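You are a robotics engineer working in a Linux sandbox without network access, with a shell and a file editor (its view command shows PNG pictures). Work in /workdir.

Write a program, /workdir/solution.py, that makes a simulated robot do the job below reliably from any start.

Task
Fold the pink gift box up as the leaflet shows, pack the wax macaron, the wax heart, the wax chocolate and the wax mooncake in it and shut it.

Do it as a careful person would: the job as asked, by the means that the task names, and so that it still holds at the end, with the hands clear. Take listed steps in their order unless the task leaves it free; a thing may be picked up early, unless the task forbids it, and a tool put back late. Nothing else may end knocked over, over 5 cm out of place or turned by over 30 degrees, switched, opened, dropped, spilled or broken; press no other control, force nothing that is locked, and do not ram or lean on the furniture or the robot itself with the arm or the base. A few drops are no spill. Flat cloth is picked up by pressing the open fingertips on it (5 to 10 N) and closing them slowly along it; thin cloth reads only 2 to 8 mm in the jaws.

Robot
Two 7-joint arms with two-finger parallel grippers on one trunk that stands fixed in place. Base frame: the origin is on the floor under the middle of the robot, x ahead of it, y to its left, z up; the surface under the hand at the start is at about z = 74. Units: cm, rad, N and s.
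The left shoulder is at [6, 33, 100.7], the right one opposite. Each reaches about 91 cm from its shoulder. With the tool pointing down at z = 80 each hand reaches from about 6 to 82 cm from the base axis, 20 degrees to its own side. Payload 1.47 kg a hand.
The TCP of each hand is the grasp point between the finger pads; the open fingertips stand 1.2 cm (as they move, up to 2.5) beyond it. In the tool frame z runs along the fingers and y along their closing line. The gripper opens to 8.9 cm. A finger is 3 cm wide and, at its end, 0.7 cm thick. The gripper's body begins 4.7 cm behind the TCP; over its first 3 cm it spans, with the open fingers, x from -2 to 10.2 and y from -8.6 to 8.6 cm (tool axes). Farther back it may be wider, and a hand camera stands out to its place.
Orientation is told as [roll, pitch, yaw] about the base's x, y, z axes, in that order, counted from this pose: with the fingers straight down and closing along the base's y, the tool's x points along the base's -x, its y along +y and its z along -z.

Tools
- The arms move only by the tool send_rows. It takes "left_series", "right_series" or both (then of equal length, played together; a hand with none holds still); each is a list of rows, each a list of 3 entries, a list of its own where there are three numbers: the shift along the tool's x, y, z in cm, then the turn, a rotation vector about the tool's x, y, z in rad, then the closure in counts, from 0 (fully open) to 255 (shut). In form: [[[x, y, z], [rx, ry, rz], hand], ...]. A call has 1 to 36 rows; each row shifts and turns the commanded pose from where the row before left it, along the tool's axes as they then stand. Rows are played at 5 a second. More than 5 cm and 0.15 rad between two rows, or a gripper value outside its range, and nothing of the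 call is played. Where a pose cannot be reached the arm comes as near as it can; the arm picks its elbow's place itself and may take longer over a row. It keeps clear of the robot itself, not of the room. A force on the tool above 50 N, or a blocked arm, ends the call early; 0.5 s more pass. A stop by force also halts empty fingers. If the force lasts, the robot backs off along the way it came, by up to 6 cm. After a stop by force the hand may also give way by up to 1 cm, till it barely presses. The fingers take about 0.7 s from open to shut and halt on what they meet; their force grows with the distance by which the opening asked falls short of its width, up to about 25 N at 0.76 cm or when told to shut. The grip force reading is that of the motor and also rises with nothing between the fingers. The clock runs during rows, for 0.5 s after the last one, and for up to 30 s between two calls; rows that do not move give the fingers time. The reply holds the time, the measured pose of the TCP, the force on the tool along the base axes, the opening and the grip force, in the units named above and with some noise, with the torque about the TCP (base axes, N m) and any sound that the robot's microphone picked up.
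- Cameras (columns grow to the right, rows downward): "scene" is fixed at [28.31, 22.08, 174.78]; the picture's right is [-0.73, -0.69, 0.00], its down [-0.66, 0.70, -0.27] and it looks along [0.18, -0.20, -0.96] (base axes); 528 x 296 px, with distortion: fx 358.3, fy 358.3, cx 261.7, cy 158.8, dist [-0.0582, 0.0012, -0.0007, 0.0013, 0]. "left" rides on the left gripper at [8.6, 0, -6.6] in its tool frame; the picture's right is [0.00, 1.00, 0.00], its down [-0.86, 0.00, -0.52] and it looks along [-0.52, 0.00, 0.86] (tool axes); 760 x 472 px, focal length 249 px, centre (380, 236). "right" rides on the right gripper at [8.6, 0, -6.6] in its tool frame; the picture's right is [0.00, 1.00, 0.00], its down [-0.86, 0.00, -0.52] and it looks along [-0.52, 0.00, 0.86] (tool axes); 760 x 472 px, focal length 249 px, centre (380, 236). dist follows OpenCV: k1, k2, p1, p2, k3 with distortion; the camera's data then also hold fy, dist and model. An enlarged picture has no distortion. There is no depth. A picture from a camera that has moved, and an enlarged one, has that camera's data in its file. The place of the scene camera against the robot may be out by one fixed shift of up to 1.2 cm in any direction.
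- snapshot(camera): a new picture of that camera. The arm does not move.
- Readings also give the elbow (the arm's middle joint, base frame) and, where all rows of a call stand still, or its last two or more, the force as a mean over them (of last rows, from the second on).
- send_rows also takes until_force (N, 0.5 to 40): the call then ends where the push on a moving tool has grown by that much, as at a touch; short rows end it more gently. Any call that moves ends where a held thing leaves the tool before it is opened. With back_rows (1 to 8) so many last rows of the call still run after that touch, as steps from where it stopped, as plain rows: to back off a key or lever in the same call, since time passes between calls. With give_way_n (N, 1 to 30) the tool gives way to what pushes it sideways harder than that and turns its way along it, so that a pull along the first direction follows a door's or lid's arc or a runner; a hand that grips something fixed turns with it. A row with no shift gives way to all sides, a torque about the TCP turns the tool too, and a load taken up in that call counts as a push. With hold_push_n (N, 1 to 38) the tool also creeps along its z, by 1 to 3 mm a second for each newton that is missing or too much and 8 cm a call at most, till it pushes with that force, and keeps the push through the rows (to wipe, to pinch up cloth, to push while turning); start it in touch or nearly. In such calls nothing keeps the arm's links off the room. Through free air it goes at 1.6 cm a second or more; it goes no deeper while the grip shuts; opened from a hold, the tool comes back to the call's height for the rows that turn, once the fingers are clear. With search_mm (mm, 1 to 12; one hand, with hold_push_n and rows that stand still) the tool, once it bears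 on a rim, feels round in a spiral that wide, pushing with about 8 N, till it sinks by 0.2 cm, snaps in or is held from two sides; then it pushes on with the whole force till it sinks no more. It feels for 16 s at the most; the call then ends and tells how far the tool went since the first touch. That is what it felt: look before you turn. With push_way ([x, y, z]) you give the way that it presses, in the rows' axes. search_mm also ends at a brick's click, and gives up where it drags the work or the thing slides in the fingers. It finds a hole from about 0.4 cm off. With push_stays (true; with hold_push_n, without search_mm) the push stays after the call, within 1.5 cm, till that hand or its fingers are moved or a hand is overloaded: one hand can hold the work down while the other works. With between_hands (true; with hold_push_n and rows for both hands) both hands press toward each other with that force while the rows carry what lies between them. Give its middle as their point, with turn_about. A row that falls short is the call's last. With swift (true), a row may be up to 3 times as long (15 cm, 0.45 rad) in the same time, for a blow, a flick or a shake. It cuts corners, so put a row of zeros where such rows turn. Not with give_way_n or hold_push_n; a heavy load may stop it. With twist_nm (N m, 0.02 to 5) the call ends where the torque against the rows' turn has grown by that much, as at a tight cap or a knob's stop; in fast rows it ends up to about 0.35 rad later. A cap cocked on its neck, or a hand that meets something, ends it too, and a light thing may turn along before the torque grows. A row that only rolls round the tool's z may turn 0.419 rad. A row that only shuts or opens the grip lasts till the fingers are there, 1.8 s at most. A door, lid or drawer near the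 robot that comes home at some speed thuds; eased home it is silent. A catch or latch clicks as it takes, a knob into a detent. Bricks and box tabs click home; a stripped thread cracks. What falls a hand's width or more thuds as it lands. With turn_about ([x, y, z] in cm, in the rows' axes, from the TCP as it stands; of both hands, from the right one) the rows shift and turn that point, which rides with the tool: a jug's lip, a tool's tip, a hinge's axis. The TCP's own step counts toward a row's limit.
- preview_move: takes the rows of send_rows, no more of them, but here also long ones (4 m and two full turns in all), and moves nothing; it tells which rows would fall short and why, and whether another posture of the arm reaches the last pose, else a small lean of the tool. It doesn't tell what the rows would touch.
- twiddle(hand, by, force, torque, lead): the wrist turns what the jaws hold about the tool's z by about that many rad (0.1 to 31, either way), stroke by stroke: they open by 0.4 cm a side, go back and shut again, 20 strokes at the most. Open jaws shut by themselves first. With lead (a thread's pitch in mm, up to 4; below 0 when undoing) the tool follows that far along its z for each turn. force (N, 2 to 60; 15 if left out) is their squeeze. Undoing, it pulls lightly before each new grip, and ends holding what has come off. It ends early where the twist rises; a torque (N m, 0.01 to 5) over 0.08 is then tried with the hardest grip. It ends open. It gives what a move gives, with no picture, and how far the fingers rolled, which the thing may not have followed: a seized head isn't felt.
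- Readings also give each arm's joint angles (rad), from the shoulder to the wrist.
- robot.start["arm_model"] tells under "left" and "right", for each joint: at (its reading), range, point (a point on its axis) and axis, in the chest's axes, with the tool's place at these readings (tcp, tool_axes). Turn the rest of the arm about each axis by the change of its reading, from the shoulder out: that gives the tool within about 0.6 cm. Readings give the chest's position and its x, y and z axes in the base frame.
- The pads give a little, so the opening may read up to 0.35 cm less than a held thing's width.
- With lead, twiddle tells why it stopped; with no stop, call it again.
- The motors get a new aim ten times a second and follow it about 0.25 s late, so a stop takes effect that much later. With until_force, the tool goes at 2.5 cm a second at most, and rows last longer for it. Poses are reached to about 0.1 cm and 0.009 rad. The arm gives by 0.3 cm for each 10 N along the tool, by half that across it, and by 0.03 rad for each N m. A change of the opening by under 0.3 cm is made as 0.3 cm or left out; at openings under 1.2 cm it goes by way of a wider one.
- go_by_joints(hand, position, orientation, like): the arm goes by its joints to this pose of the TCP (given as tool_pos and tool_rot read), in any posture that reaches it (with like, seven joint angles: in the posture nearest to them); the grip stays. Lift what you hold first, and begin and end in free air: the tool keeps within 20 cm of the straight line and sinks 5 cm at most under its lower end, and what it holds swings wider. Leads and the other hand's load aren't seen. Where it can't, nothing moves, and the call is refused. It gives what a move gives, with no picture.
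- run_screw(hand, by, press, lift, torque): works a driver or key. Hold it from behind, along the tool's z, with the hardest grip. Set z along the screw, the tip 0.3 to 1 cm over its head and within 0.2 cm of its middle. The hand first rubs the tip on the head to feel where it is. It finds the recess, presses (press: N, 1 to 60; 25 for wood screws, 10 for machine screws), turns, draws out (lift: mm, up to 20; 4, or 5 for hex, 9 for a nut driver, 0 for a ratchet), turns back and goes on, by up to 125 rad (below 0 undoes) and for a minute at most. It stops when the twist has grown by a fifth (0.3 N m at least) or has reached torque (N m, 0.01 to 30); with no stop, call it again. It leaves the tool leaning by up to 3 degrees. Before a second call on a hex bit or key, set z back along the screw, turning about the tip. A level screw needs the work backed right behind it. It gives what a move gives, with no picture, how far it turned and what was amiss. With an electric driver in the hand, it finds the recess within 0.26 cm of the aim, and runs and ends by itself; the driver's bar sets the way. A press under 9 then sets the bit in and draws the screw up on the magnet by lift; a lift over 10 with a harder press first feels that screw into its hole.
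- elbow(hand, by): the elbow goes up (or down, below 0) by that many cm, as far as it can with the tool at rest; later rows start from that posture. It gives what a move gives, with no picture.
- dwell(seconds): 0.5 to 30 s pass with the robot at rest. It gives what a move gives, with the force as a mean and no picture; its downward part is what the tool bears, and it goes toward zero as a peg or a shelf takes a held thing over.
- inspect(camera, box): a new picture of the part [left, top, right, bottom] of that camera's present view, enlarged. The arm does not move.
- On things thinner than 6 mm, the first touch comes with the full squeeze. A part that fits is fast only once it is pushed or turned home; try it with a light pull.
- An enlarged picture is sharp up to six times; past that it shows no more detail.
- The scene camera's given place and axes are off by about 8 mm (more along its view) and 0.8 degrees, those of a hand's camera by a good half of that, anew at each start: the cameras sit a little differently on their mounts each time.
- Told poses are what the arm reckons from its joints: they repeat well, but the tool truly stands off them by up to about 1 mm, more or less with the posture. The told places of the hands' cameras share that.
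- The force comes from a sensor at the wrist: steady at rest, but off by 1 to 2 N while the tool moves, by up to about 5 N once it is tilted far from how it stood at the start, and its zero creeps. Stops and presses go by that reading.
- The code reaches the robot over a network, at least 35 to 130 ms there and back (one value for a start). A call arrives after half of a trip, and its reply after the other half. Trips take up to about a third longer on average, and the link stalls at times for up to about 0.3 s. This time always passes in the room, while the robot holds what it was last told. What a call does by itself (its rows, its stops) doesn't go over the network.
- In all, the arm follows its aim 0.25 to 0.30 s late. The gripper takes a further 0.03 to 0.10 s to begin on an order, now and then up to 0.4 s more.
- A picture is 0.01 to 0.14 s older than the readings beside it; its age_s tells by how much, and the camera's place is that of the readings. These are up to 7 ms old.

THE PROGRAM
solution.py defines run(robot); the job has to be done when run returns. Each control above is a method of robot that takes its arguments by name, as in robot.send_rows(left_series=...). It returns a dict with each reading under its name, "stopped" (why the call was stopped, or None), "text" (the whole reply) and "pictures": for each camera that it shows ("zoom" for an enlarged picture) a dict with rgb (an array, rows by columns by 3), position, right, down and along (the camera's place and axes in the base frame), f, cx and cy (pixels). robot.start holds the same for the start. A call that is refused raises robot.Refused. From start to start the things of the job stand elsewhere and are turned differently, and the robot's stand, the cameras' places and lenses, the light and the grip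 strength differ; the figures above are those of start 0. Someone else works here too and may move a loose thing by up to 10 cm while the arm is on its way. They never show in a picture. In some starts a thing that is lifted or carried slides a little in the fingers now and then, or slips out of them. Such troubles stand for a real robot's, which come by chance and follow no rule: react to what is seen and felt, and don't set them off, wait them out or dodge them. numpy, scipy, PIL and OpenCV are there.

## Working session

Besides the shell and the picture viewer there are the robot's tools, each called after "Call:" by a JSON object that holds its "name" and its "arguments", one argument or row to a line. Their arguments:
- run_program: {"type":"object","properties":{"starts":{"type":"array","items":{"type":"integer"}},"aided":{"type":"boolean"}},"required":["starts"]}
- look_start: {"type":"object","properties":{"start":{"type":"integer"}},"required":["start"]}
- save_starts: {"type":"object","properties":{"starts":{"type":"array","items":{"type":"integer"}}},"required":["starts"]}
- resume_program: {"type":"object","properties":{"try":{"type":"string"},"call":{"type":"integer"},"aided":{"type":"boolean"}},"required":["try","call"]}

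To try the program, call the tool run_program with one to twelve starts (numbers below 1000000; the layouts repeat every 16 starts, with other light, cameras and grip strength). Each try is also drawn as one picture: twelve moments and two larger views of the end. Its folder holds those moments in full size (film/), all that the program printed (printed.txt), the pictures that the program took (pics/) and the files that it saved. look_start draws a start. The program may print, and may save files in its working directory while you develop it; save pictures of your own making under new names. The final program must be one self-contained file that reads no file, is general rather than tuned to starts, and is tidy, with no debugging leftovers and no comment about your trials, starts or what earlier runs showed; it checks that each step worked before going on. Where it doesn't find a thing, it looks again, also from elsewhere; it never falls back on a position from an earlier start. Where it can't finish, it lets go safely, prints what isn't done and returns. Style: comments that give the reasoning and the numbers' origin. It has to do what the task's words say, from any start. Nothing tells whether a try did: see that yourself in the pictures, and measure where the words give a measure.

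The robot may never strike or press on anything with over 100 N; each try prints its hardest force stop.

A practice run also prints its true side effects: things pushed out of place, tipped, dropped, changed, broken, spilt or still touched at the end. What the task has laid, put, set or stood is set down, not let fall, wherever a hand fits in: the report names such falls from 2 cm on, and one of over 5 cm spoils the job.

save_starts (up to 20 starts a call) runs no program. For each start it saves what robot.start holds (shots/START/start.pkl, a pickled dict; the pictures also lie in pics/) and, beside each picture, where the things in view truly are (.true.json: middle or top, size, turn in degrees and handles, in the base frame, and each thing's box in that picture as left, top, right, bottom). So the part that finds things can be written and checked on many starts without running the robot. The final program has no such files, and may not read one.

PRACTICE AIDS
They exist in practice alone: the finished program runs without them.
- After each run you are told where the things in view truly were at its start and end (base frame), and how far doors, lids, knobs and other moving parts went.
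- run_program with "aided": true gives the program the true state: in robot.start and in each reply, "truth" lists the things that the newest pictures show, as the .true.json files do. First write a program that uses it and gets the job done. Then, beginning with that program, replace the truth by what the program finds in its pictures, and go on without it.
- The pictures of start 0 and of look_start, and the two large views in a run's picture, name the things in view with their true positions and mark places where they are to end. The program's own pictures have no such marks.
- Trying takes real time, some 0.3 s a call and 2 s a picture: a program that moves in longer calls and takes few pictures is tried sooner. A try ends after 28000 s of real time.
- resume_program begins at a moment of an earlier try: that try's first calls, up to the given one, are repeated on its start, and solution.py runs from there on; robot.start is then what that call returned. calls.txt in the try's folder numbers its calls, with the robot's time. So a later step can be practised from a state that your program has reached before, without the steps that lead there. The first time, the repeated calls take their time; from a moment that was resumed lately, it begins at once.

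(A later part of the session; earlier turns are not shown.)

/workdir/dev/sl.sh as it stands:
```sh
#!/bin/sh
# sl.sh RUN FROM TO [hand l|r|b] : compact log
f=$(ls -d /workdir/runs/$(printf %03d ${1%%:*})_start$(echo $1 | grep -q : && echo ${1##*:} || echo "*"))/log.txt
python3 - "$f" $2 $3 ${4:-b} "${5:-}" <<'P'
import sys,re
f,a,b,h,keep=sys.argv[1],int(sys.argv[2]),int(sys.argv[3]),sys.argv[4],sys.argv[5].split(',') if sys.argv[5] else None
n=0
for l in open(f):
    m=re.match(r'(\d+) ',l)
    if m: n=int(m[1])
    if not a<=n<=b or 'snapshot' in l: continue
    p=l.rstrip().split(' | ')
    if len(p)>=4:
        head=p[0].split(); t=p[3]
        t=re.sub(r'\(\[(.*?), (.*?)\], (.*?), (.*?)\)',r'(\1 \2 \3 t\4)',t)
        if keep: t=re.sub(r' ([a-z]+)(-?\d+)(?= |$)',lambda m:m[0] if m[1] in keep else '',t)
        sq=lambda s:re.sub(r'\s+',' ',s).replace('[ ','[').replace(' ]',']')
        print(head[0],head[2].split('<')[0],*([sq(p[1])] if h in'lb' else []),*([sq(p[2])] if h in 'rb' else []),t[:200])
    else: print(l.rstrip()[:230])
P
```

Call:
{"name": "run_program", "arguments": {
  "starts": [0,3,4,5,6,7,8,9],
  "aided": true
}}

```text
start 0: the program ran to its end; ended at 1003 s after 578 calls; force stops 0; side effects: none; picture: runs/075_start0/film.png
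truly, at the start (base frame, cm): pink gift box middle [49.5, -2.1, 74.1], turned -167.0 degrees; wax macaron middle [52.2, 24.7, 75.0], turned -151.0 degrees; pink gift box inside top [49.5, -2.2, 74.3], turned -167.0 degrees; wax heart middle [64.6, 36.2, 74.9], turned 125.0 degrees; wax chocolate middle [62.0, -28.6, 74.8], turned 67.0 degrees; wax mooncake middle [43.3, -27.6, 74.9], turned -128.0 degrees; pink gift box right back ear middle [42.0, -11.9, 74.1], turned to 0.0 degrees (shut 90.0, open 0.0); pink gift box right lid wing middle [44.7, -19.1, 74.1], turned to 0.0 degrees (shut 90.0, open 0.0); pink gift box back wall middle [51.3, -9.7, 74.1], turned to -0.0 degrees (shut 90.0, open 0.0); pink gift box lid middle [53.0, -16.9, 74.1], turned to -0.0 degrees (shut 90.0, open 0.0); pink gift box right side middle [40.1, -4.3, 74.1], turned to 0.0 degrees (shut 90.0, open 0.0); pink gift box lid flap middle [54.6, -23.6, 74.1], turned to 0.0 degrees (shut 90.0, open 0.0); pink gift box left lid wing middle [61.5, -15.1, 74.1], turned to 0.0 degrees (shut 90.0, open 0.0); core pin middle [47.0, 35.5, 77.3], turned -90.0 degrees; pink gift box left back ear middle [60.6, -7.4, 74.1], turned to 0.0 degrees (shut 90.0, open 0.0); pink gift box right front ear middle [38.3, 3.5, 74.1], turned to -0.0 degrees (shut 90.0, open 0.0)
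truly, at the end (base frame, cm): pink gift box middle [46.8, 1.8, 74.1], turned 179.0 degrees; pink gift box inside top [46.8, 1.7, 74.3], turned 179.0 degrees; core pin middle [47.0, 35.5, 77.3], turned -90.0 degrees; core pin middle [47.0, 39.5, 77.3], turned -90.0 degrees; pin block middle [47.0, 41.5, 75.0], turned -90.0 degrees; pink gift box wall top middle [46.9, 7.4, 78.0], turned to 91.7 degrees (shut 90.0, open 0.0); pink gift box front wall middle [46.9, 7.8, 76.1], turned to 89.3 degrees (shut 90.0, open 0.0); pink gift box inner wall middle [46.9, 7.1, 76.1], turned to 89.0 degrees (shut 90.0, open 0.0); pink gift box lid flap middle [46.9, 6.6, 76.5], turned to 84.2 degrees (shut 90.0, open 0.0); pink gift box left front ear middle [52.2, 7.3, 76.1], turned to 89.5 degrees (shut 90.0, open 0.0); pink gift box back wall middle [46.6, -4.2, 76.1], turned to 86.8 degrees (shut 90.0, open 0.0); pink gift box lid middle [46.7, 1.1, 78.0], turned to 93.2 degrees (shut 90.0, open 0.0); pink gift box left back ear middle [52.1, -3.9, 76.1], turned to 89.2 degrees (shut 90.0, open 0.0); pink gift box right lid wing middle [39.7, 1.5, 76.6], turned to 96.2 degrees (shut 90.0, open 0.0); pink gift box right side middle [39.1, 2.0, 76.1], turned to 89.2 degrees (shut 90.0, open 0.0); pink gift box left lid wing middle [53.7, 1.2, 76.6], turned to 98.8 degrees (shut 90.0, open 0.0)
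truly, parts that move: pink gift box right back ear turns from 90 (shut) to 0 (open) degrees: 0 at the start, -27.9 to 154 on the way, 89.2 at the end; pink gift box right lid wing turns from 90 (shut) to 0 (open) degrees: 0 at the start, -0.2 to 163.5 on the way, 96.2 at the end; pink gift box back wall turns from 90 (shut) to 0 (open) degrees: -0 at the start, -0 to 90.7 on the way, 86.8 at the end; pink gift box lid turns from 90 (shut) to 0 (open) degrees: -0 at the start, -2.7 to 93.3 on the way, 93.2 at the end; pink gift box right side turns from 90 (shut) to 0 (open) degrees: 0 at the start, 0 to 146.1 on the way, 89.2 at the end; pink gift box lid flap turns from 90 (shut) to 0 (open) degrees: 0 at the start, -1.8 to 106.1 on the way, 84.2 at the end; pink gift box left lid wing turns from 90 (shut) to 0 (open) degrees: 0 at the start, 0 to 165.8 on the way, 98.8 at the end; pink gift box left back ear turns from 90 (shut) to 0 (open) degrees: 0 at the start, -22 to 153.4 on the way, 89.2 at the end
578 end calls 578 clock 1002.8 real 912

start 3: the program ran to its end; ended at 1176 s after 744 calls; force stops 1, the hardest at 50 N; side effects: none; picture: runs/075_start3/film.png
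truly, at the start (base frame, cm): pink gift box middle [65.9, -15.4, 74.1], turned 168.0 degrees; wax macaron middle [55.5, 5.7, 75.0], turned -136.0 degrees; pink gift box inside top [65.9, -15.5, 74.3], turned 168.0 degrees; wax heart middle [74.5, 8.1, 74.9], turned 71.0 degrees; wax chocolate middle [53.3, -42.9, 74.8], turned 159.0 degrees; wax mooncake middle [75.4, -29.4, 74.9], turned -165.0 degrees; pink gift box lid flap middle [61.4, -37.0, 74.1], turned to 0.0 degrees (shut 90.0, open 0.0); pink gift box right lid wing middle [54.3, -28.8, 74.1], turned to 0.0 degrees (shut 90.0, open 0.0); pink gift box lid middle [62.8, -30.3, 74.1], turned to -0.0 degrees (shut 90.0, open 0.0); pink gift box right back ear middle [54.9, -21.0, 74.1], turned to 0.0 degrees (shut 90.0, open 0.0); pink gift box back wall middle [64.3, -23.1, 74.1], turned to -0.0 degrees (shut 90.0, open 0.0); pink gift box right front ear middle [58.2, -5.6, 74.1], turned to -0.0 degrees (shut 90.0, open 0.0); pink gift box left lid wing middle [71.2, -32.3, 74.1], turned to 0.0 degrees (shut 90.0, open 0.0); core pin middle [57.0, 25.5, 77.3], turned -90.0 degrees; pink gift box left back ear middle [73.7, -25.0, 74.1], turned to 0.0 degrees (shut 90.0, open 0.0); pink gift box right side middle [56.5, -13.4, 74.1], turned to 0.0 degrees (shut 90.0, open 0.0)
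truly, at the end (base frame, cm): pink gift box middle [57.3, 2.1, 74.1], turned -179.0 degrees; pink gift box inside top [57.4, 2.0, 74.3], turned -179.0 degrees; core pin middle [57.0, 29.5, 77.3], turned -90.0 degrees; core pin middle [57.0, 33.5, 77.3], turned -90.0 degrees; core pin middle [57.0, 25.5, 77.3], turned -90.0 degrees; core pin middle [57.0, 37.5, 77.3], turned -90.0 degrees; pin block middle [57.0, 31.5, 75.0], turned -90.0 degrees; pink gift box right front ear middle [52.0, 7.6, 76.1], turned to 89.5 degrees (shut 90.0, open 0.0); pink gift box wall top middle [57.3, 7.7, 78.0], turned to 91.8 degrees (shut 90.0, open 0.0); brass thumb nut middle [67.0, 27.5, 74.8], turned -90.0 degrees; brass thumb nut middle [67.0, 35.0, 74.8], turned -90.0 degrees; pink gift box front wall middle [57.3, 8.1, 76.1], turned to 89.3 degrees (shut 90.0, open 0.0); pink gift box inner wall middle [57.3, 7.4, 76.1], turned to 88.8 degrees (shut 90.0, open 0.0); pink gift box lid flap middle [57.3, 7.0, 76.5], turned to 84.1 degrees (shut 90.0, open 0.0); pink gift box right back ear middle [52.0, -3.6, 76.1], turned to 89.2 degrees (shut 90.0, open 0.0); pink gift box right side middle [49.7, 2.0, 76.1], turned to 89.2 degrees (shut 90.0, open 0.0)
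truly, parts that move: pink gift box lid flap turns from 90 (shut) to 0 (open) degrees: 0 at the start, -8.8 to 105.5 on the way, 84.1 at the end; pink gift box right lid wing turns from 90 (shut) to 0 (open) degrees: 0 at the start, -0.1 to 159.8 on the way, 95 at the end; pink gift box lid turns from 90 (shut) to 0 (open) degrees: -0 at the start, -2.2 to 93.4 on the way, 93.4 at the end; pink gift box right back ear turns from 90 (shut) to 0 (open) degrees: 0 at the start, -24.4 to 154.3 on the way, 89.2 at the end; pink gift box back wall turns from 90 (shut) to 0 (open) degrees: -0 at the start, -0 to 90.7 on the way, 86.8 at the end; pink gift box right front ear turns from 90 (shut) to 0 (open) degrees: -0 at the start, -24.4 to 152.7 on the way, 89.5 at the end; pink gift box left lid wing turns from 90 (shut) to 0 (open) degrees: 0 at the start, -0.2 to 163.9 on the way, 97.5 at the end; pink gift box left back ear turns from 90 (shut) to 0 (open) degrees: 0 at the start, -20.2 to 150.6 on the way, 89.2 at the end
235 Trying again, since stopped in row 5 (right hand): the force on the tool passed its limit at 50 N (the readings are from after the stop); the commanded pose is now the measured one
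744 end calls 744 clock 1176.0 real 1139

start 4: the program ran to its end; ended at 776 s after 564 calls; force stops 0; side effects: none; picture: runs/075_start4/film.png
truly, at the start (base frame, cm): pink gift box middle [59.9, -5.9, 74.1], turned 150.0 degrees; wax macaron middle [58.1, 17.1, 75.0], turned -20.0 degrees; pink gift box inside top [59.9, -6.1, 74.3], turned 150.0 degrees; wax heart middle [75.4, 27.1, 74.9], turned -45.0 degrees; wax chocolate middle [66.9, -28.0, 74.8], turned 38.0 degrees; wax mooncake middle [48.8, -35.3, 74.9], turned -70.0 degrees; pink gift box right lid wing middle [44.8, -15.0, 74.1], turned to 0.0 degrees (shut 90.0, open 0.0); pink gift box lid flap middle [48.9, -25.1, 74.1], turned to 0.0 degrees (shut 90.0, open 0.0); pink gift box lid middle [52.3, -19.1, 74.1], turned to -0.0 degrees (shut 90.0, open 0.0); pink gift box right back ear middle [47.7, -7.9, 74.1], turned to 0.0 degrees (shut 90.0, open 0.0); pink gift box back wall middle [56.0, -12.8, 74.1], turned to -0.0 degrees (shut 90.0, open 0.0); core pin middle [52.0, 35.5, 77.3], turned -90.0 degrees; pink gift box left lid wing middle [59.7, -23.6, 74.1], turned to 0.0 degrees (shut 90.0, open 0.0); core pin middle [52.0, 39.5, 77.3], turned -90.0 degrees; pink gift box right front ear middle [55.6, 5.8, 74.1], turned to -0.0 degrees (shut 90.0, open 0.0); pink gift box right side middle [51.6, -1.1, 74.1], turned to 0.0 degrees (shut 90.0, open 0.0)
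truly, at the end (base frame, cm): pink gift box middle [54.3, -4.5, 74.2], turned 166.0 degrees; wax macaron middle [58.1, 17.1, 75.0], turned -20.0 degrees; pink gift box inside top [54.3, -4.6, 74.3], turned 166.0 degrees; wax heart middle [75.4, 27.1, 74.9], turned -45.0 degrees; wax chocolate middle [66.9, -28.0, 74.8], turned 38.0 degrees; wax mooncake middle [48.8, -35.3, 74.9], turned -70.0 degrees; core pin middle [52.0, 35.5, 77.3], turned -90.0 degrees; core pin middle [52.0, 39.5, 77.3], turned -90.0 degrees; pink gift box lid flap middle [49.1, -26.0, 74.2], turned to 0.3 degrees (shut 90.0, open 0.0); core pin middle [52.0, 43.5, 77.3], turned -90.0 degrees; pink gift box right lid wing middle [42.3, -17.4, 74.2], turned to 0.3 degrees (shut 90.0, open 0.0); pink gift box lid middle [50.7, -19.3, 74.1], turned to 0.0 degrees (shut 90.0, open 0.0); pin block middle [52.0, 41.5, 75.0], turned -90.0 degrees; core pin middle [52.0, 47.5, 77.3], turned -90.0 degrees; pink gift box left lid wing middle [59.0, -21.5, 74.2], turned to 0.2 degrees (shut 90.0, open 0.0); pink gift box right back ear middle [43.2, -9.8, 74.2], turned to 0.1 degrees (shut 90.0, open 0.0)
truly, parts that move: pink gift box right lid wing turns from 90 (shut) to 0 (open) degrees: 0 at the start, 0 to 0.3 on the way, 0.3 at the end; pink gift box lid flap turns from 90 (shut) to 0 (open) degrees: 0 at the start, 0 to 0.3 on the way, 0.3 at the end; pink gift box lid turns from 90 (shut) to 0 (open) degrees: -0 at the start, -0 to 0.1 on the way, 0 at the end; pink gift box right back ear turns from 90 (shut) to 0 (open) degrees: 0 at the start, 0 to 0.2 on the way, 0.1 at the end; pink gift box back wall turns from 90 (shut) to 0 (open) degrees: -0 at the start, -0.2 to -0 on the way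, -0 at the end; pink gift box left lid wing turns from 90 (shut) to 0 (open) degrees: 0 at the start, 0 to 0.2 on the way, 0.2 at the end; pink gift box right front ear turns from 90 (shut) to 0 (open) degrees: -0 at the start, -0 to 0.1 on the way, 0.1 at the end; pink gift box right side turns from 90 (shut) to 0 (open) degrees: 0 at the start, -0.2 to 0.2 on the way, 0.1 at the end
144 Trying again, since the box could not be brought to a clear place
280 Trying again, since the box could not be brought to a clear place
416 Trying again, since the box could not be brought to a clear place
552 Trying again, since the box could not be brought to a clear place
558 Stopped, since it did not work in four tries. Not done: lay the blank ready; fold the sides up; fold the ears in; raise the front wall; roll it over; raise the back wall; fold the wings and the flap in; pack the sweets; shut the lid.
564 end calls 564 clock 775.8 real 757

start 5: the program ran to its end; ended at 1082 s after 615 calls; force stops 1, the hardest at 50 N; side effects: none; picture: runs/075_start5/film.png
truly, at the start (base frame, cm): pink gift box middle [52.0, 1.0, 74.1], turned -149.0 degrees; wax macaron middle [66.8, 24.0, 75.0], turned -140.0 degrees; pink gift box inside top [52.0, 0.8, 74.3], turned -149.0 degrees; wax heart middle [44.8, 20.3, 74.9], turned -102.0 degrees; wax chocolate middle [65.7, -26.1, 74.8], turned 46.0 degrees; wax mooncake middle [54.2, -24.4, 74.9], turned 90.0 degrees; core pin middle [47.0, 30.5, 77.3], turned -90.0 degrees; pink gift box inner wall middle [45.5, 11.6, 74.1], turned to 0.0 degrees (shut 90.0, open 0.0); pink gift box wall top middle [46.7, 9.7, 74.1], turned to -0.0 degrees (shut 90.0, open 0.0); core pin middle [47.0, 34.5,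 77.3], turned -90.0 degrees; pink gift box front wall middle [47.9, 7.7, 74.1], turned to -0.0 degrees (shut 90.0, open 0.0); pink gift box left front ear middle [56.0, 12.8, 74.1], turned to -0.0 degrees (shut 90.0, open 0.0); pink gift box right front ear middle [39.6, 2.8, 74.1], turned to -0.0 degrees (shut 90.0, open 0.0); core pin middle [47.0, 38.5, 77.3], turned -90.0 degrees; pink gift box right back ear middle [47.8, -10.6, 74.1], turned to 0.0 degrees (shut 90.0, open 0.0); pink gift box right lid wing middle [52.6, -16.7, 74.1], turned to 0.0 degrees (shut 90.0, open 0.0)
truly, at the end (base frame, cm): pink gift box middle [46.4, 1.1, 74.1], turned -177.0 degrees; pink gift box inside top [46.4, 1.0, 74.3], turned -177.0 degrees; core pin middle [47.0, 30.5, 77.3], turned -90.0 degrees; core pin middle [47.0, 34.5, 77.3], turned -90.0 degrees; core pin middle [47.0, 38.5, 77.3], turned -90.0 degrees; pin block middle [47.0, 36.5, 75.0], turned -90.0 degrees; brass thumb nut middle [57.0, 32.5, 74.8], turned -90.0 degrees; brass thumb nut middle [57.0, 40.0, 74.8], turned -90.0 degrees; pink gift box wall top middle [46.2, 6.7, 78.0], turned to 91.6 degrees (shut 90.0, open 0.0); pink gift box front wall middle [46.1, 7.1, 76.1], turned to 89.3 degrees (shut 90.0, open 0.0); pink gift box inner wall middle [46.2, 6.4, 76.1], turned to 89.0 degrees (shut 90.0, open 0.0); pink gift box lid flap middle [46.2, 5.9, 76.5], turned to 84.3 degrees (shut 90.0, open 0.0); pink gift box back wall middle [46.7, -4.9, 76.1], turned to 86.8 degrees (shut 90.0, open 0.0); pink gift box left back ear middle [52.1, -4.2, 76.1], turned to 89.2 degrees (shut 90.0, open 0.0); pink gift box lid middle [46.4, 0.4, 78.0], turned to 93.2 degrees (shut 90.0, open 0.0); pink gift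 box right side middle [38.7, 0.8, 76.1], turned to 89.2 degrees (shut 90.0, open 0.0)
truly, parts that move: pink gift box inner wall turns from 90 (shut) to 0 (open) degrees: 0 at the start, -1.2 to 108.3 on the way, 89 at the end; pink gift box wall top turns from 90 (shut) to 0 (open) degrees: -0 at the start, -1.6 to 98.6 on the way, 91.6 at the end; pink gift box front wall turns from 90 (shut) to 0 (open) degrees: -0 at the start, -0 to 90.8 on the way, 89.3 at the end; pink gift box left front ear turns from 90 (shut) to 0 (open) degrees: -0 at the start, -20.7 to 151.7 on the way, 89.5 at the end; pink gift box right front ear turns from 90 (shut) to 0 (open) degrees: -0 at the start, -22.8 to 154.8 on the way, 89.5 at the end; pink gift box right back ear turns from 90 (shut) to 0 (open) degrees: 0 at the start, -22.8 to 155.2 on the way, 89.2 at the end; pink gift box right lid wing turns from 90 (shut) to 0 (open) degrees: 0 at the start, -0.2 to 161.3 on the way, 95.8 at the end; pink gift box right side turns from 90 (shut) to 0 (open) degrees: 0 at the start, 0 to 144 on the way, 89.2 at the end
154 Trying again, since stopped in row 6 (right hand): the force on the tool passed its limit at 50 N (the readings are from after the stop); the commanded pose is now the measured one
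615 end calls 615 clock 1081.8 real 1042

start 6: the program ran to its end; ended at 1465 s after 817 calls; force stops 0; side effects: none; picture: runs/075_start6/film.png
truly, at the start (base frame, cm): pink gift box middle [58.9, 0.7, 74.1], turned -180.0 degrees; wax macaron middle [56.9, 24.2, 75.0], turned -178.0 degrees; pink gift box inside top [58.9, 0.5, 74.3], turned -180.0 degrees; wax heart middle [70.4, 27.2, 74.9], turned 27.0 degrees; wax chocolate middle [62.6, -31.1, 74.8], turned -98.0 degrees; wax mooncake middle [55.1, -28.9, 74.9], turned 81.0 degrees; clamp frame middle [51.5, 69.5, 74.5], turned -90.0 degrees; pink gift box right lid wing middle [50.4, -14.8, 74.1], turned to 0.0 degrees (shut 90.0, open 0.0); pink gift box right back ear middle [49.4, -7.2, 74.1], turned to 0.0 degrees (shut 90.0, open 0.0); pink gift box lid middle [59.0, -14.5, 74.1], turned to -0.0 degrees (shut 90.0, open 0.0); core pin middle [52.0, 47.5, 77.3], turned -90.0 degrees; pink gift box lid flap middle [59.1, -21.4, 74.1], turned to 0.0 degrees (shut 90.0, open 0.0); pink gift box right side middle [49.3, 0.6, 74.1], turned to 0.0 degrees (shut 90.0, open 0.0); pink gift box back wall middle [58.9, -7.2, 74.1], turned to -0.0 degrees (shut 90.0, open 0.0); aluminium mould carrier middle [64.0, 69.5, 76.7], turned -90.0 degrees; core pin middle [52.0, 43.5, 77.3], turned -90.0 degrees
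truly, at the end (base frame, cm): pink gift box middle [50.0, -10.2, 74.1], turned -165.0 degrees; wax macaron middle [53.8, -11.8, 75.3], turned -163.0 degrees; pink gift box inside top [50.0, -10.3, 74.3], turned -165.0 degrees; wax heart middle [47.2, -2.0, 75.3], turned -144.0 degrees; wax chocolate middle [54.8, 2.5, 74.8], turned 1.0 degrees; wax mooncake middle [48.6, 2.2, 74.9], turned 111.0 degrees; pink gift box lid flap middle [54.5, -27.0, 85.1], turned to 38.2 degrees (shut 90.0, open 0.0); pink gift box right lid wing middle [46.4, -23.8, 81.4], turned to 98.2 degrees (shut 90.0, open 0.0); pink gift box lid middle [53.3, -22.7, 80.2], turned to 0.0 degrees (shut 90.0, open 0.0); pink gift box right back ear middle [46.2, -17.0, 76.1], turned to 89.0 degrees (shut 90.0, open 0.0); core pin middle [52.0, 43.5, 77.3], turned -90.0 degrees; pink gift box left lid wing middle [60.0, -20.2, 81.4], turned to 97.1 degrees (shut 90.0, open 0.0); pin block middle [52.0, 41.5, 75.0], turned -90.0 degrees; pink gift box back wall middle [51.9, -17.3, 75.4], turned to 40.3 degrees (shut 90.0, open 0.0); core pin middle [52.0, 47.5, 77.3], turned -90.0 degrees; pink gift box right side middle [42.6, -12.1, 76.1], turned to 89.1 degrees (shut 90.0, open 0.0)
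truly, parts that move: pink gift box right lid wing turns from 90 (shut) to 0 (open) degrees: 0 at the start, 0 to 163.8 on the way, 98.2 at the end; pink gift box right back ear turns from 90 (shut) to 0 (open) degrees: 0 at the start, -27.2 to 153.1 on the way, 89 at the end; pink gift box lid turns from 90 (shut) to 0 (open) degrees: -0 at the start, -1.2 to 4.4 on the way, 0 at the end; pink gift box lid flap turns from 90 (shut) to 0 (open) degrees: 0 at the start, -1.4 to 67.3 on the way, 38.2 at the end; pink gift box right side turns from 90 (shut) to 0 (open) degrees: 0 at the start, 0 to 145.6 on the way, 89.1 at the end; pink gift box back wall turns from 90 (shut) to 0 (open) degrees: -0 at the start, -0 to 44.5 on the way, 40.3 at the end; pink gift box right front ear turns from 90 (shut) to 0 (open) degrees: -0 at the start, -27.2 to 154.1 on the way, 89.5 at the end; pink gift box inner wall turns from 90 (shut) to 0 (open) degrees: 0 at the start, -0.8 to 100.2 on the way, 88.6 at the end
606 Trying again, since the heart could not be carried to its place
708 Trying again, since the heart could not be carried to its place
810 Trying again, since the heart could not be carried to its place
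814 Stopped, since it did not work in four tries. Not done: pack the sweets; shut the lid.
817 end calls 817 clock 1465.5 real 1223

start 7: the program ran to its end; ended at 782 s after 570 calls; force stops 0; side effects: none; picture: runs/075_start7/film.png
truly, at the start (base frame, cm): pink gift box middle [59.1, -0.5, 74.1], turned 164.0 degrees; wax macaron middle [56.3, 20.9, 75.0], turned 23.0 degrees; pink gift box inside top [59.1, -0.7, 74.3], turned 164.0 degrees; wax heart middle [69.5, 28.0, 74.9], turned -59.0 degrees; wax chocolate middle [58.4, -31.8, 74.8], turned 64.0 degrees; wax mooncake middle [75.9, -11.6, 74.9], turned 64.0 degrees; pink gift box lid flap middle [53.1, -21.8, 74.1], turned to 0.0 degrees (shut 90.0, open 0.0); pink gift box right lid wing middle [46.6, -13.1, 74.1], turned to 0.0 degrees (shut 90.0, open 0.0); pink gift box lid middle [55.0, -15.2, 74.1], turned to -0.0 degrees (shut 90.0, open 0.0); pink gift box right back ear middle [47.8, -5.4, 74.1], turned to 0.0 degrees (shut 90.0, open 0.0); pink gift box back wall middle [57.0, -8.1, 74.1], turned to -0.0 degrees (shut 90.0, open 0.0); pink gift box left lid wing middle [63.2, -17.8, 74.1], turned to 0.0 degrees (shut 90.0, open 0.0); pink gift box left back ear middle [66.2, -10.7, 74.1], turned to 0.0 degrees (shut 90.0, open 0.0); pink gift box right front ear middle [52.1, 9.8, 74.1], turned to -0.0 degrees (shut 90.0, open 0.0); pink gift box right side middle [49.9, 2.1, 74.1], turned to 0.0 degrees (shut 90.0, open 0.0); core pin middle [57.0, 35.5, 77.3], turned -90.0 degrees
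truly, at the end (base frame, cm): pink gift box middle [56.2, -4.5, 74.2], turned -178.0 degrees; wax macaron middle [56.3, 20.9, 75.0], turned 23.0 degrees; pink gift box inside top [56.2, -4.7, 74.3], turned -178.0 degrees; wax heart middle [69.5, 28.0, 74.9], turned -59.0 degrees; wax chocolate middle [58.6, -32.7, 74.8], turned 0.0 degrees; wax mooncake middle [75.9, -11.6, 74.9], turned 64.0 degrees; core pin middle [57.0, 35.5, 77.3], turned -90.0 degrees; core pin middle [57.0, 39.5, 77.3], turned -90.0 degrees; pink gift box right lid wing middle [48.0, -20.3, 74.2], turned to 0.1 degrees (shut 90.0, open 0.0); core pin middle [57.0, 43.5, 77.3], turned -90.0 degrees; pink gift box lid flap middle [56.8, -26.7, 74.2], turned to 0.4 degrees (shut 90.0, open 0.0); pin block middle [57.0, 41.5, 75.0], turned -90.0 degrees; pink gift box lid middle [56.6, -19.8, 74.2], turned to -0.1 degrees (shut 90.0, open 0.0); core pin middle [57.0, 47.5, 77.3], turned -90.0 degrees; pink gift box right back ear middle [50.6, -10.3, 76.4], turned to 89.0 degrees (shut 90.0, open 0.0); pink gift box back wall middle [56.4, -12.4, 74.2], turned to 0.0 degrees (shut 90.0, open 0.0)
truly, parts that move: pink gift box lid flap turns from 90 (shut) to 0 (open) degrees: 0 at the start, 0 to 0.5 on the way, 0.4 at the end; pink gift box right lid wing turns from 90 (shut) to 0 (open) degrees: 0 at the start, 0 to 0.2 on the way, 0.1 at the end; pink gift box lid turns from 90 (shut) to 0 (open) degrees: -0 at the start, -0.1 to -0 on the way, -0.1 at the end; pink gift box right back ear turns from 90 (shut) to 0 (open) degrees: 0 at the start, -27.9 to 152.3 on the way, 89 at the end; pink gift box back wall turns from 90 (shut) to 0 (open) degrees: -0 at the start, -0 to 0.3 on the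 way, 0 at the end; pink gift box left lid wing turns from 90 (shut) to 0 (open) degrees: 0 at the start, 0 to 0.4 on the way, 0.3 at the end; pink gift box left back ear turns from 90 (shut) to 0 (open) degrees: 0 at the start, -18.9 to 153.6 on the way, 90 at the end; pink gift box right front ear turns from 90 (shut) to 0 (open) degrees: -0 at the start, -27.9 to 152.3 on the way, 88.8 at the end
153 Trying again, since the box could not be brought to a clear place
357 Trying again, since the edge does not come up
421 Trying again, since the edge does not come up
486 Trying again, since the edge does not come up
551 Trying again, since the edge does not come up
564 Stopped, since it did not work in four tries. Not done: raise the front wall; roll it over; raise the back wall; fold the wings and the flap in; pack the sweets; shut the lid.
570 end calls 570 clock 781.7 real 739

start 8: the program ran to its end; ended at 1228 s after 772 calls; force stops 1, the hardest at 50 N; side effects: none; picture: runs/075_start8/film.png
truly, at the start (base frame, cm): pink gift box middle [64.3, 4.9, 74.1], turned -171.0 degrees; wax macaron middle [56.9, 24.8, 75.0], turned 175.0 degrees; pink gift box inside top [64.3, 4.7, 74.3], turned -171.0 degrees; wax heart middle [67.6, 28.0, 74.9], turned -36.0 degrees; wax chocolate middle [52.8, -19.4, 74.8], turned -59.0 degrees; wax mooncake middle [46.1, -16.2, 74.9], turned -165.0 degrees; pink gift box right lid wing middle [58.1, -11.7, 74.1], turned to 0.0 degrees (shut 90.0, open 0.0); pink gift box right back ear middle [56.0, -4.3, 74.1], turned to 0.0 degrees (shut 90.0, open 0.0); core pin middle [52.0, 35.5, 77.3], turned -90.0 degrees; pink gift box right side middle [54.8, 3.4, 74.1], turned to 0.0 degrees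 (shut 90.0, open 0.0); pink gift box right front ear middle [53.6, 11.3, 74.1], turned to -0.0 degrees (shut 90.0, open 0.0); core pin middle [52.0, 39.5, 77.3], turned -90.0 degrees; pink gift box lid middle [66.6, -10.2, 74.1], turned to -0.0 degrees (shut 90.0, open 0.0); pink gift box lid flap middle [67.6, -17.0, 74.1], turned to 0.0 degrees (shut 90.0, open 0.0); pink gift box back wall middle [65.5, -2.9, 74.1], turned to -0.0 degrees (shut 90.0, open 0.0); core pin middle [52.0, 43.5, 77.3], turned -90.0 degrees
truly, at the end (base frame, cm): pink gift box middle [52.1, 1.2, 74.1], turned -179.0 degrees; pink gift box inside top [52.1, 1.0, 74.3], turned -179.0 degrees; core pin middle [52.0, 35.5, 77.3], turned -90.0 degrees; core pin middle [52.0, 39.5, 77.3], turned -90.0 degrees; core pin middle [52.0, 43.5, 77.3], turned -90.0 degrees; pin block middle [52.0, 41.5, 75.0], turned -90.0 degrees; core pin middle [52.0, 47.5, 77.3], turned -90.0 degrees; brass thumb nut middle [62.0, 37.5, 74.8], turned -90.0 degrees; pink gift box wall top middle [52.0, 6.8, 78.0], turned to 91.8 degrees (shut 90.0, open 0.0); pink gift box front wall middle [52.0, 7.1, 76.1], turned to 89.3 degrees (shut 90.0, open 0.0); pink gift box inner wall middle [52.0, 6.5, 76.1], turned to 88.9 degrees (shut 90.0, open 0.0); pink gift box lid flap middle [52.0, 6.0, 76.5], turned to 84.2 degrees (shut 90.0, open 0.0); brass thumb nut middle [62.0, 45.0, 74.8], turned -90.0 degrees; pink gift box back wall middle [52.2, -4.8, 76.1], turned to 86.8 degrees (shut 90.0, open 0.0); pink gift box left front ear middle [57.2, 6.9, 76.1], turned to 89.5 degrees (shut 90.0, open 0.0); pink gift box right side middle [44.4, 1.0, 76.1], turned to 89.3 degrees (shut 90.0, open 0.0)
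truly, parts that move: pink gift box right lid wing turns from 90 (shut) to 0 (open) degrees: 0 at the start, -0.4 to 160.9 on the way, 95.6 at the end; pink gift box right back ear turns from 90 (shut) to 0 (open) degrees: 0 at the start, -20.7 to 152.3 on the way, 89.2 at the end; pink gift box right side turns from 90 (shut) to 0 (open) degrees: 0 at the start, -0.1 to 143.2 on the way, 89.3 at the end; pink gift box right front ear turns from 90 (shut) to 0 (open) degrees: -0 at the start, -20.7 to 154.6 on the way, 89.5 at the end; pink gift box lid turns from 90 (shut) to 0 (open) degrees: -0 at the start, -1.9 to 93.3 on the way, 93.2 at the end; pink gift box lid flap turns from 90 (shut) to 0 (open) degrees: 0 at the start, -0.6 to 102.4 on the way, 84.2 at the end; pink gift box back wall turns from 90 (shut) to 0 (open) degrees: -0 at the start, -0 to 90.7 on the way, 86.8 at the end; pink gift box inner wall turns from 90 (shut) to 0 (open) degrees: 0 at the start, -1.1 to 101.3 on the way, 88.9 at the end
62 Trying again, since stopped in row 18 (left hand): the force on the tool passed its limit at 50 N (the readings are from after the stop); the commanded pose is now the measured one
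272 Trying again, since the edge does not come up
336 Trying again, since the edge does not come up
772 end calls 772 clock 1227.6 real 1154

start 9: the program ran to its end; ended at 1141 s after 677 calls; force stops 0; side effects: none; picture: runs/075_start9/film.png
truly, at the start (base frame, cm): pink gift box middle [46.4, 0.0, 74.1], turned -164.0 degrees; wax macaron middle [45.6, 20.5, 75.0], turned 79.0 degrees; pink gift box inside top [46.5, -0.2, 74.3], turned -164.0 degrees; wax heart middle [54.6, 22.4, 74.9], turned 20.0 degrees; wax chocolate middle [70.8, -28.1, 74.8], turned 135.0 degrees; wax mooncake middle [51.2, -42.5, 74.9], turned -19.0 degrees; core pin middle [42.0, 30.5, 77.3], turned -90.0 degrees; pink gift box inner wall middle [43.1, 12.0, 74.1], turned to 0.0 degrees (shut 90.0, open 0.0); pink gift box wall top middle [43.7, 9.8, 74.1], turned to -0.0 degrees (shut 90.0, open 0.0); pink gift box front wall middle [44.3, 7.6, 74.1], turned to -0.0 degrees (shut 90.0, open 0.0); pink gift box left front ear middle [53.5, 10.3, 74.1], turned to -0.0 degrees (shut 90.0, open 0.0); core pin middle [42.0, 34.5, 77.3], turned -90.0 degrees; pink gift box right front ear middle [35.0, 5.1, 74.1], turned to -0.0 degrees (shut 90.0, open 0.0); brass thumb nut middle [52.0, 32.5, 74.8], turned -90.0 degrees; core pin middle [42.0, 38.5, 77.3], turned -90.0 degrees; pink gift box right lid wing middle [42.3, -17.2, 74.1], turned to 0.0 degrees (shut 90.0, open 0.0)
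truly, at the end (base frame, cm): pink gift box middle [49.6, 2.1, 74.1], turned 180.0 degrees; pink gift box inside top [49.6, 2.0, 74.3], turned 180.0 degrees; core pin middle [42.0, 30.5, 77.3], turned -90.0 degrees; core pin middle [42.0, 34.5, 77.3], turned -90.0 degrees; core pin middle [42.0, 38.5, 77.3], turned -90.0 degrees; core pin middle [42.0, 42.5, 77.3], turned -90.0 degrees; pin block middle [42.0, 36.5, 75.0], turned -90.0 degrees; brass thumb nut middle [52.0, 32.5, 74.8], turned -90.0 degrees; brass thumb nut middle [52.0, 40.0, 74.8], turned -90.0 degrees; pink gift box wall top middle [49.6, 7.7, 78.0], turned to 91.9 degrees (shut 90.0, open 0.0); pink gift box front wall middle [49.7, 8.1, 76.1], turned to 89.3 degrees (shut 90.0, open 0.0); pink gift box inner wall middle [49.6, 7.4, 76.1], turned to 88.8 degrees (shut 90.0, open 0.0); pink gift box lid flap middle [49.6, 7.0, 76.5], turned to 84.0 degrees (shut 90.0, open 0.0); pink gift box left front ear middle [54.9, 7.7, 76.1], turned to 89.5 degrees (shut 90.0, open 0.0); pink gift box back wall middle [49.6, -3.9, 76.1], turned to 86.7 degrees (shut 90.0, open 0.0); pink gift box right side middle [41.9, 2.2, 76.1], turned to 89.2 degrees (shut 90.0, open 0.0)
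truly, parts that move: pink gift box inner wall turns from 90 (shut) to 0 (open) degrees: 0 at the start, -1.3 to 106.8 on the way, 88.8 at the end; pink gift box wall top turns from 90 (shut) to 0 (open) degrees: -0 at the start, -0 to 98.4 on the way, 91.9 at the end; pink gift box front wall turns from 90 (shut) to 0 (open) degrees: -0 at the start, -0 to 90.8 on the way, 89.3 at the end; pink gift box left front ear turns from 90 (shut) to 0 (open) degrees: -0 at the start, -18.1 to 152.5 on the way, 89.5 at the end; pink gift box right front ear turns from 90 (shut) to 0 (open) degrees: -0 at the start, -29.6 to 154.3 on the way, 89.5 at the end; pink gift box right lid wing turns from 90 (shut) to 0 (open) degrees: 0 at the start, 0 to 160.9 on the way, 91.1 at the end; pink gift box lid turns from 90 (shut) to 0 (open) degrees: -0 at the start, -1.9 to 93.6 on the way, 93.5 at the end; pink gift box lid flap turns from 90 (shut) to 0 (open) degrees: 0 at the start, -0.9 to 106.5 on the way, 84 at the end
329 Trying again, since the tabs did not reach their slots
677 end calls 677 clock 1140.5 real 1087
```

```bash
cd /workdir; grep '^##' runs/075_start4/log.txt | head -8 | cut -c1-220; sh dev/sl.sh 75:4 12 70 b x | grep -E '^[0-9]+ slide|look|!|Trying' | cut -c1-190 | head -24; echo; grep '^##' runs/075_start7/log.txt | head -16 | cut -c1-180;  sh dev/sl.sh 75:7 12 160 b x | grep -E '^look' | cut -c1-120
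```

```text
## survey edge 43.0 [ 60.01  -5.88 150.12] mac[58.  17.1][-0.1  0. ] hea[75.7 27.5][0.3 0.4] cho[ 66.9 -28. ][-0. -0.] moo[ 48.9 -35.3][0.1 0. ]
## places [(50.0, -4.0), (52.3, -4.0), (52.3, 1.0)]
## Trying again, since the box could not be brought to a clear place
## Trying again, since the box could not be brought to a clear place
## Trying again, since the box could not be brought to a clear place
## Trying again, since the box could not be brought to a clear place
## Stopped, since it did not work in four tries. Not done: lay the blank ready; fold the sides up; fold the ears in; raise the front wall; roll it over; raise the back wall; fold the wings and the flap in; pack the sweet
## end calls 564 clock 775.8 real 757
look 14 stand_by:952 s0.94 [ 60.01  -5.93 -29.9 ] err [ 0.11 -0.03  0.1 ]
15 slide:982 l [-0.03 -0.93 2.99] F[0.1 0. -0.3] w0.00 r [0.02 19.07 2.97] F[-0.1 -0. -0.1] w0.00 (59.9 -5.9 150.0 t0)
16 slide:985 l [-0.08 -0.99 0.34] F[0.2 -0.1 1.2] w0.00 r [0.02 19.03 3.] F[0. 0. 0.] w0.00 (60.0 -5.9 150.0 t0)
17 slide:985 l [-0.09 -1. 0.35] F[-0.2 -0.1 0.2] w0.00 r [0.04 19.01 0.31] F[0.2 0.2 0.8] w0.00 (60.0 -5.9 150.0 t0)
18 slide:995 l [-0.39 -0.93 0.36] F[-3.1 1.1 6.4] w0.00 r [-0.48 19.26 0.26] F[-0.4 4.8 16.5] w0.00 (58.1 -5.4 156.0 t0)
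19 slide:997 l [-0.09 -1.1 0.32] F[-2.7 -0.8 7.9] w0.00 r [-0.23 19.08 0.26] F[-4.1 5.5 14.2] w0.00 (57.8 -5.2 156.0 t0)
20 slide:998 l [-0.05 -1.04 9.85] F[-0.2 -0.1 0.3] w0.00 r [0.05 19.01 9.29] F[0. 0.2 -0.1] w0.00 (57.6 -5.2 156.0 t0)
look 27 stand_by:952<settle:1021 s0.98 [ 57.69  -5.19 -24.19] err [ 0.09  0.01 -0.19]
28 slide:982 l [-0.08 -1.01 3.02] F[-0.2 0. 0.7] w0.00 r [-0. 19.02 3.03] F[0.2 0.1 0.] w0.00 (57.6 -5.2 156.0 t0)
29 slide:985 l [-0.04 -0.99 0.34] F[0.6 -0.3 0.5] w0.00 r [0.01 18.99 3.02] F[0.1 0.2 -0.1] w0.00 (57.6 -5.2 156.0 t0)
30 slide:985 l [-0.04 -0.99 0.34] F[0.1 -0.1 -0.2] w0.00 r [0.01 18.99 0.31] F[0.1 0.2 0.9] w0.00 (57.7 -5.2 156.0 t0)
31 slide:995 l [-0.31 -0.92 0.35] F[-2.6 -0.4 5.8] w0.00 r [-0.31 19.08 0.25] F[4.1 2.5 18.8] w0.00 (57.4 -5.1 157.0 t0)
32 slide:997 l [-0.13 -0.93 0.33] F[-3.3 0. 5.9] w0.00 r [-0.3 19.07 0.25] F[-1.7 3.6 16.5] w0.00 (57.4 -5.1 157.0 t0)
33 slide:998 l [-0.11 -0.99 9.84] F[0.1 0.2 -0.3] w0.00 r [0.02 18.97 9.35] F[-0.1 -0.2 0.3] w0.00 (57.2 -5.1 157.0 t0)
look 40 stand_by:952<settle:1021 s0.98 [ 57.28  -5.08 -22.94] err [0.08 0.02 0.06]
41 slide:982 l [-0.01 -1.04 3.05] F[0.4 -0. -0.4] w0.00 r [-0.03 18.98 3.03] F[-0.2 -0.1 0.1] w0.00 (57.2 -5.1 157.0 t0)
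42 slide:985 l [-0.07 -1.04 0.37] F[-0.1 -0.2 0.7] w0.00 r [-0.03 18.98 3.03] F[-0.1 -0.2 0.2] w0.00 (57.2 -5.1 157.0 t0)
43 slide:985 l [-0.08 -1.05 0.37] F[-0.1 -0.3 0.3] w0.00 r [-0.06 18.95 0.28] F[0. 0.2 0.4] w0.00 (57.2 -5.1 157.0 t0)
44 slide:995 l [-0.42 -0.95 0.35] F[-3.2 0.4 5.5] w0.00 r [-0.3 19.01 0.25] F[4.3 2. 19.] w0.00 (57.0 -5.0 158.0 t0)
45 slide:997 l [-0.11 -1.02 0.36] F[-3.5 0.3 6.4] w0.00 r [-0.3 19.01 0.25] F[0.5 2.1 17.] w0.00 (57.0 -5.0 158.0 t0)
46 slide:998 l [-0.05 -1.02 9.74] F[-0.2 -0. 0.] w0.00 r [-0. 19. 9.27] F[0. 0. -0.1] w0.00 (56.9 -4.9 158.0 t0)
look 53 stand_by:952<settle:1021 s0.98 [ 56.96  -4.95 -22.04] err [ 0.06 -0.05 -0.04]
54 slide:982 l [-0.05 -0.97 2.98] F[-0.7 0. 0.3] w0.00 r [-0.01 19. 3.01] F[-0. 0.1 0.] w0.00 (56.9 -4.9 158.0 t0)
55 slide:985 l [-0.1 -1.01 0.36] F[0.6 -0.3 0.5] w0.00 r [-0. 19.01 3.01] F[-0.1 0.2 -0.1] w0.00 (56.9 -5.0 158.0 t0)

## survey edge 48.0 [ 59.42  -0.43 164.22] mac[56.5 20.9][0.2 0. ] hea[69.9 28.3][0.4 0.3] cho[ 58.6 -31.7][0.2 0.1] moo[ 76.1 -11.6][ 0.2 -0. ]
## places [(53.0, -4.0), (57.3, -4.0), (57.3, 1.0)]
## plan 29 right chocolate [ 58.5 -31.7] -> [ 58.8 -32.8] pick 63 put 0 lean 0
## Trying again, since the box could not be brought to a clear place
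##   ! 214 drag_up:1229<<genexpr>:1239 stopped in row 1 (right hand): the held thing left the tool; the commanded pose is now the measured one
## look 246 stand_by:952 s0.95 [53.54 -3.82 -2.07] err [ 0.14  0.08 -0.07] fs87/82 ns86/86
## look 306 stand_by:952 s0.95 [57.4  -4.01  1.32] err [0.1  0.09 0.32] fs79/79 ns81/80 fbe91/90 ffe90/89 nbe90/89 nfe89/89
## Trying again, since the edge does not come up
## look 370 stand_by:952 s0.95 [57.24 -4.18  1.54] err [0.14 0.02 0.54] fw-1/0 wt1/0 iw1/0
## Trying again, since the edge does not come up
## look 434 stand_by:952 s0.95 [56.95 -4.29  1.49] err [0.15 0.01 0.49] fw-1/0 wt2/0 iw2/0
## Trying again, since the edge does not come up
## look 499 stand_by:952 s0.95 [56.63 -4.4   1.71] err [0.13 0.   0.71] fw-1/0 wt1/0 iw2/0
## Trying again, since the edge does not come up
## look 564 stand_by:952 s0.95 [56.36 -4.52  1.85] err [ 0.16 -0.02 -0.15] fw-1/0 wt2/0 iw2/0
## Stopped, since it did not work in four tries. Not done: raise the front wall; roll it over; raise the back wall; fold the wings and the flap in; pack the sweets; shut the lid.
look 14 stand_by:952 s0.91 [ 59.34  -0.49 -16.02] err [ 0.24  0.01 -0.02]
look 27 stand_by:952<settle:1021 s0.92 [54.28 -4.46 -4.21] err [ 0.18  0.04 -0.21]
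look 49 stand_by:952<settle:1021 s0.86 [54.33 -4.49 -4.27] err [ 0.23  0.01 -0.27]
look 62 stand_by:952<settle:1021 s0.94 [53.75 -4.   -1.96] err [0.15 0.   0.04]
look 75 stand_by:952<settle:1021 s0.91 [53.84 -4.07 -2.1 ] err [ 0.24  0.03 -0.1 ]
look 88 stand_by:952<settle:1021 s0.90 [53.79 -4.1  -2.19] err [ 0.19 -0.   -0.19]
look 101 stand_by:952<settle:1021 s0.91 [53.76 -4.04 -2.06] err [ 0.16  0.06 -0.06]
look 114 stand_by:952<settle:1021 s0.87 [53.83 -4.09 -1.91] err [0.23 0.01 0.09]
look 127 stand_by:952<settle:1021 s0.88 [53.78 -4.06 -1.98] err [0.18 0.04 0.02]
look 140 stand_by:952<settle:1021 s0.86 [53.76 -4.07 -2.04] err [ 0.26  0.03 -0.04]
look 153 stand_by:952<settle:1021 s0.89 [53.68 -4.04 -2.06] err [ 0.18  0.06 -0.06]
look 159 stand_by:952 s0.89 [53.7  -4.04 -2.11] err [ 0.2   0.06 -0.11]
```

```bash
cd /workdir; sh dev/sl.sh 75:3 229 236 b fs,ns | cut -c1-200; echo; sh dev/sl.sh 75:5 149 155 b fs,ns | cut -c1-200; echo; sh dev/sl.sh 75:8 58 63 b x | cut -c1-200; grep -n 'places' runs/075_start8/log.txt; grep -n -m3 '^235 \|^154 ' runs/075_start3/log.txt runs/075_start5/log.txt | cut -c1-100
```

```text
229 swing:705 l [-0.02 -8.09 11.98] F[-0.4 -0.7 -0.3] w0.00 r [-0.04 12.11 12.07] F[-0.1 0. -0.4] w0.00 (53.3 -3.9 178.0 t0) ns86
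look 231 stand_by:952<settle:1021 s0.95 [53.2  -3.89 -1.95] err [-0.1   0.01  0.05]
232 slide:982 l [-0.01 -1.07 3.02] F[-0.3 -0.5 -0.1] w0.00 r [-0.08 18.95 3.01] F[0.2 0.1 -0.7] w0.00 (53.3 -3.9 178.0 t0) ns86 fs85
233 slide:985 l [-0.07 -1.05 0.29] F[-0.1 -0.2 0.2] w0.00 r [-0.07 18.97 3.] F[-0. 0.2 -0.5] w0.00 (53.3 -3.9 178.0 t0) ns86 fs85
234 slide:985 l [-0.07 -1.05 0.29] F[0.1 -0.4 -0.3] w0.00 r [0.03 18.96 0.33] F[0.7 -0.1 1.] w0.00 (53.4 -3.9 178.0 t0) ns86 fs85
235 slide:995 l [3.88 -1.21 0.31] F[-0.2 -0.1 0.5] w0.00 r [4.64 18.74 0.3] F[-0.4 0.2 -0.] w0.00 (54.3 -3.9 178.0 t0) ns86 fs85 stopped in row 5 (right hand): the force on the tool passed its limit a
##   ! 235 slide:995<settle:1018 stopped in row 5 (right hand): the force on the tool passed its limit at 50 N (the readings are from after the stop); the commanded pose is now the measured one
## Trying again, since stopped in row 5 (right hand): the force on the tool passed its limit at 50 N (the readings are from after the stop); the commanded pose is now the measured one
236 let_go:1715 l [3.89 -1.06 6.27] F[0.1 -0. -0.5] w0.00 r [4.65 18.75 0.29] F[0.4 -0.1 0.8] w0.00 (54.3 -3.9 179.0 t0) ns86 fs85

## look 150 stand_by:952 s0.94 [44.1   0.15  0.58] err [-0.1   0.05 -0.42] fs84/84 ns86/86
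151 slide:982 l [-0.12 -0.99 3.03] F[0. 0. 0.1] w0.00 r [-0. 19.05 2.96] F[0.3 -0.5 0.] w0.00 (44.2 0.1 -179.0 t0) ns86 fs84
152 slide:985 l [-0.06 -1.01 0.3] F[0.5 -0.3 0.2] w0.00 r [0.01 19. 2.97] F[0.2 -0.3 -0.1] w0.00 (44.2 0.1 -179.0 t0) ns86 fs84
153 slide:985 l [-0.05 -1.02 0.3] F[0.6 -0.1 0.] w0.00 r [-0.05 19. 0.25] F[-0. -0.1 0.6] w0.00 (44.2 0.1 -179.0 t0) ns86 fs84
154 slide:995 l [1.82 -0.95 0.33] F[0.7 0.3 0.7] w0.00 r [1.71 18.71 0.25] F[0.4 -0.2 1.6] w0.00 (46.0 0.1 -179.0 t0) ns86 fs84 stopped in row 6 (right hand): the force on the tool passed its limit at
##   ! 154 slide:995<settle:1018 stopped in row 6 (right hand): the force on the tool passed its limit at 50 N (the readings are from after the stop); the commanded pose is now the measured one
## Trying again, since stopped in row 6 (right hand): the force on the tool passed its limit at 50 N (the readings are from after the stop); the commanded pose is now the measured one
155 let_go:1715 l [1.83 -1.01 6.29] F[0.2 0.4 -0.5] w0.00 r [1.69 18.71 0.25] F[0.2 0.1 0.6] w0.00 (46.0 0.1 -179.0 t0) ns86 fs84

look 58 stand_by:952<settle:1021 s0.90 [64.19  4.84  8.35] err [-0.11 -0.06 -0.65]
59 slide:982 l [-0.02 -1.01 3.06] F[-0. -0.1 0.1] w0.00 r [0.04 19. 2.96] F[0.3 -0.7 0.] w0.00 (64.3 4.9 -171.0 t0)
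60 slide:985 l [0. -1.07 0.36] F[-0.3 0.2 0.9] w0.00 r [0.04 19. 2.97] F[0.3 -0.6 0.1] w0.00 (64.3 4.9 -171.0 t0)
61 slide:985 l [0. -1.06 0.36] F[0.3 0.1 0.5] w0.00 r [-0.02 18.98 0.2] F[-0.5 0.4 0.5] w0.00 (64.4 4.9 -171.0 t0)
62 slide:995 l [-2.86 -2.27 0.35] F[0.6 0.1 2.1] w0.00 r [-4.15 17.53 0.25] F[-0. 0.6 0.3] w0.00 (55.2 0.3 178.0 t0)  stopped in row 18 (left hand): the force on the tool passed its limit at 50 N (the
##   ! 62 slide:995<settle:1018 stopped in row 18 (left hand): the force on the tool passed its limit at 50 N (the readings are from after the stop); the commanded pose is now the measured one
## Trying again, since stopped in row 18 (left hand): the force on the tool passed its limit at 50 N (the readings are from after the stop); the commanded pose is now the measured one
63 let_go:1715 l [-3.02 -2.3 6.32] F[-0.1 0.2 0.1] w0.00 r [-4.18 17.51 0.25] F[0.5 0.3 0.5] w0.00 (55.3 0.3 178.0 t0)
12:## places [(52.0, 0.0), (52.3, 0.0), (52.3, 1.0)]
runs/075_start3/log.txt:173:154 196 drag_up:1229<<genexpr>:1239 send | l [-0.13 -1.15  1.06] F[ 6.8 
runs/075_start3/log.txt:260:235 331 slide:995<settle:1018 send | l [ 3.88 -1.21  0.31] F[-0.2 -0.1  
runs/075_start5/log.txt:170:154 249 slide:995<settle:1018 send | l [ 1.82 -0.95  0.33] F[0.7 0.3 0.7
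runs/075_start5/log.txt:264:235 396 drag_up:1229<<genexpr>:1239 send | l [ -0.07 -14.04   0.02] F[ 0
```

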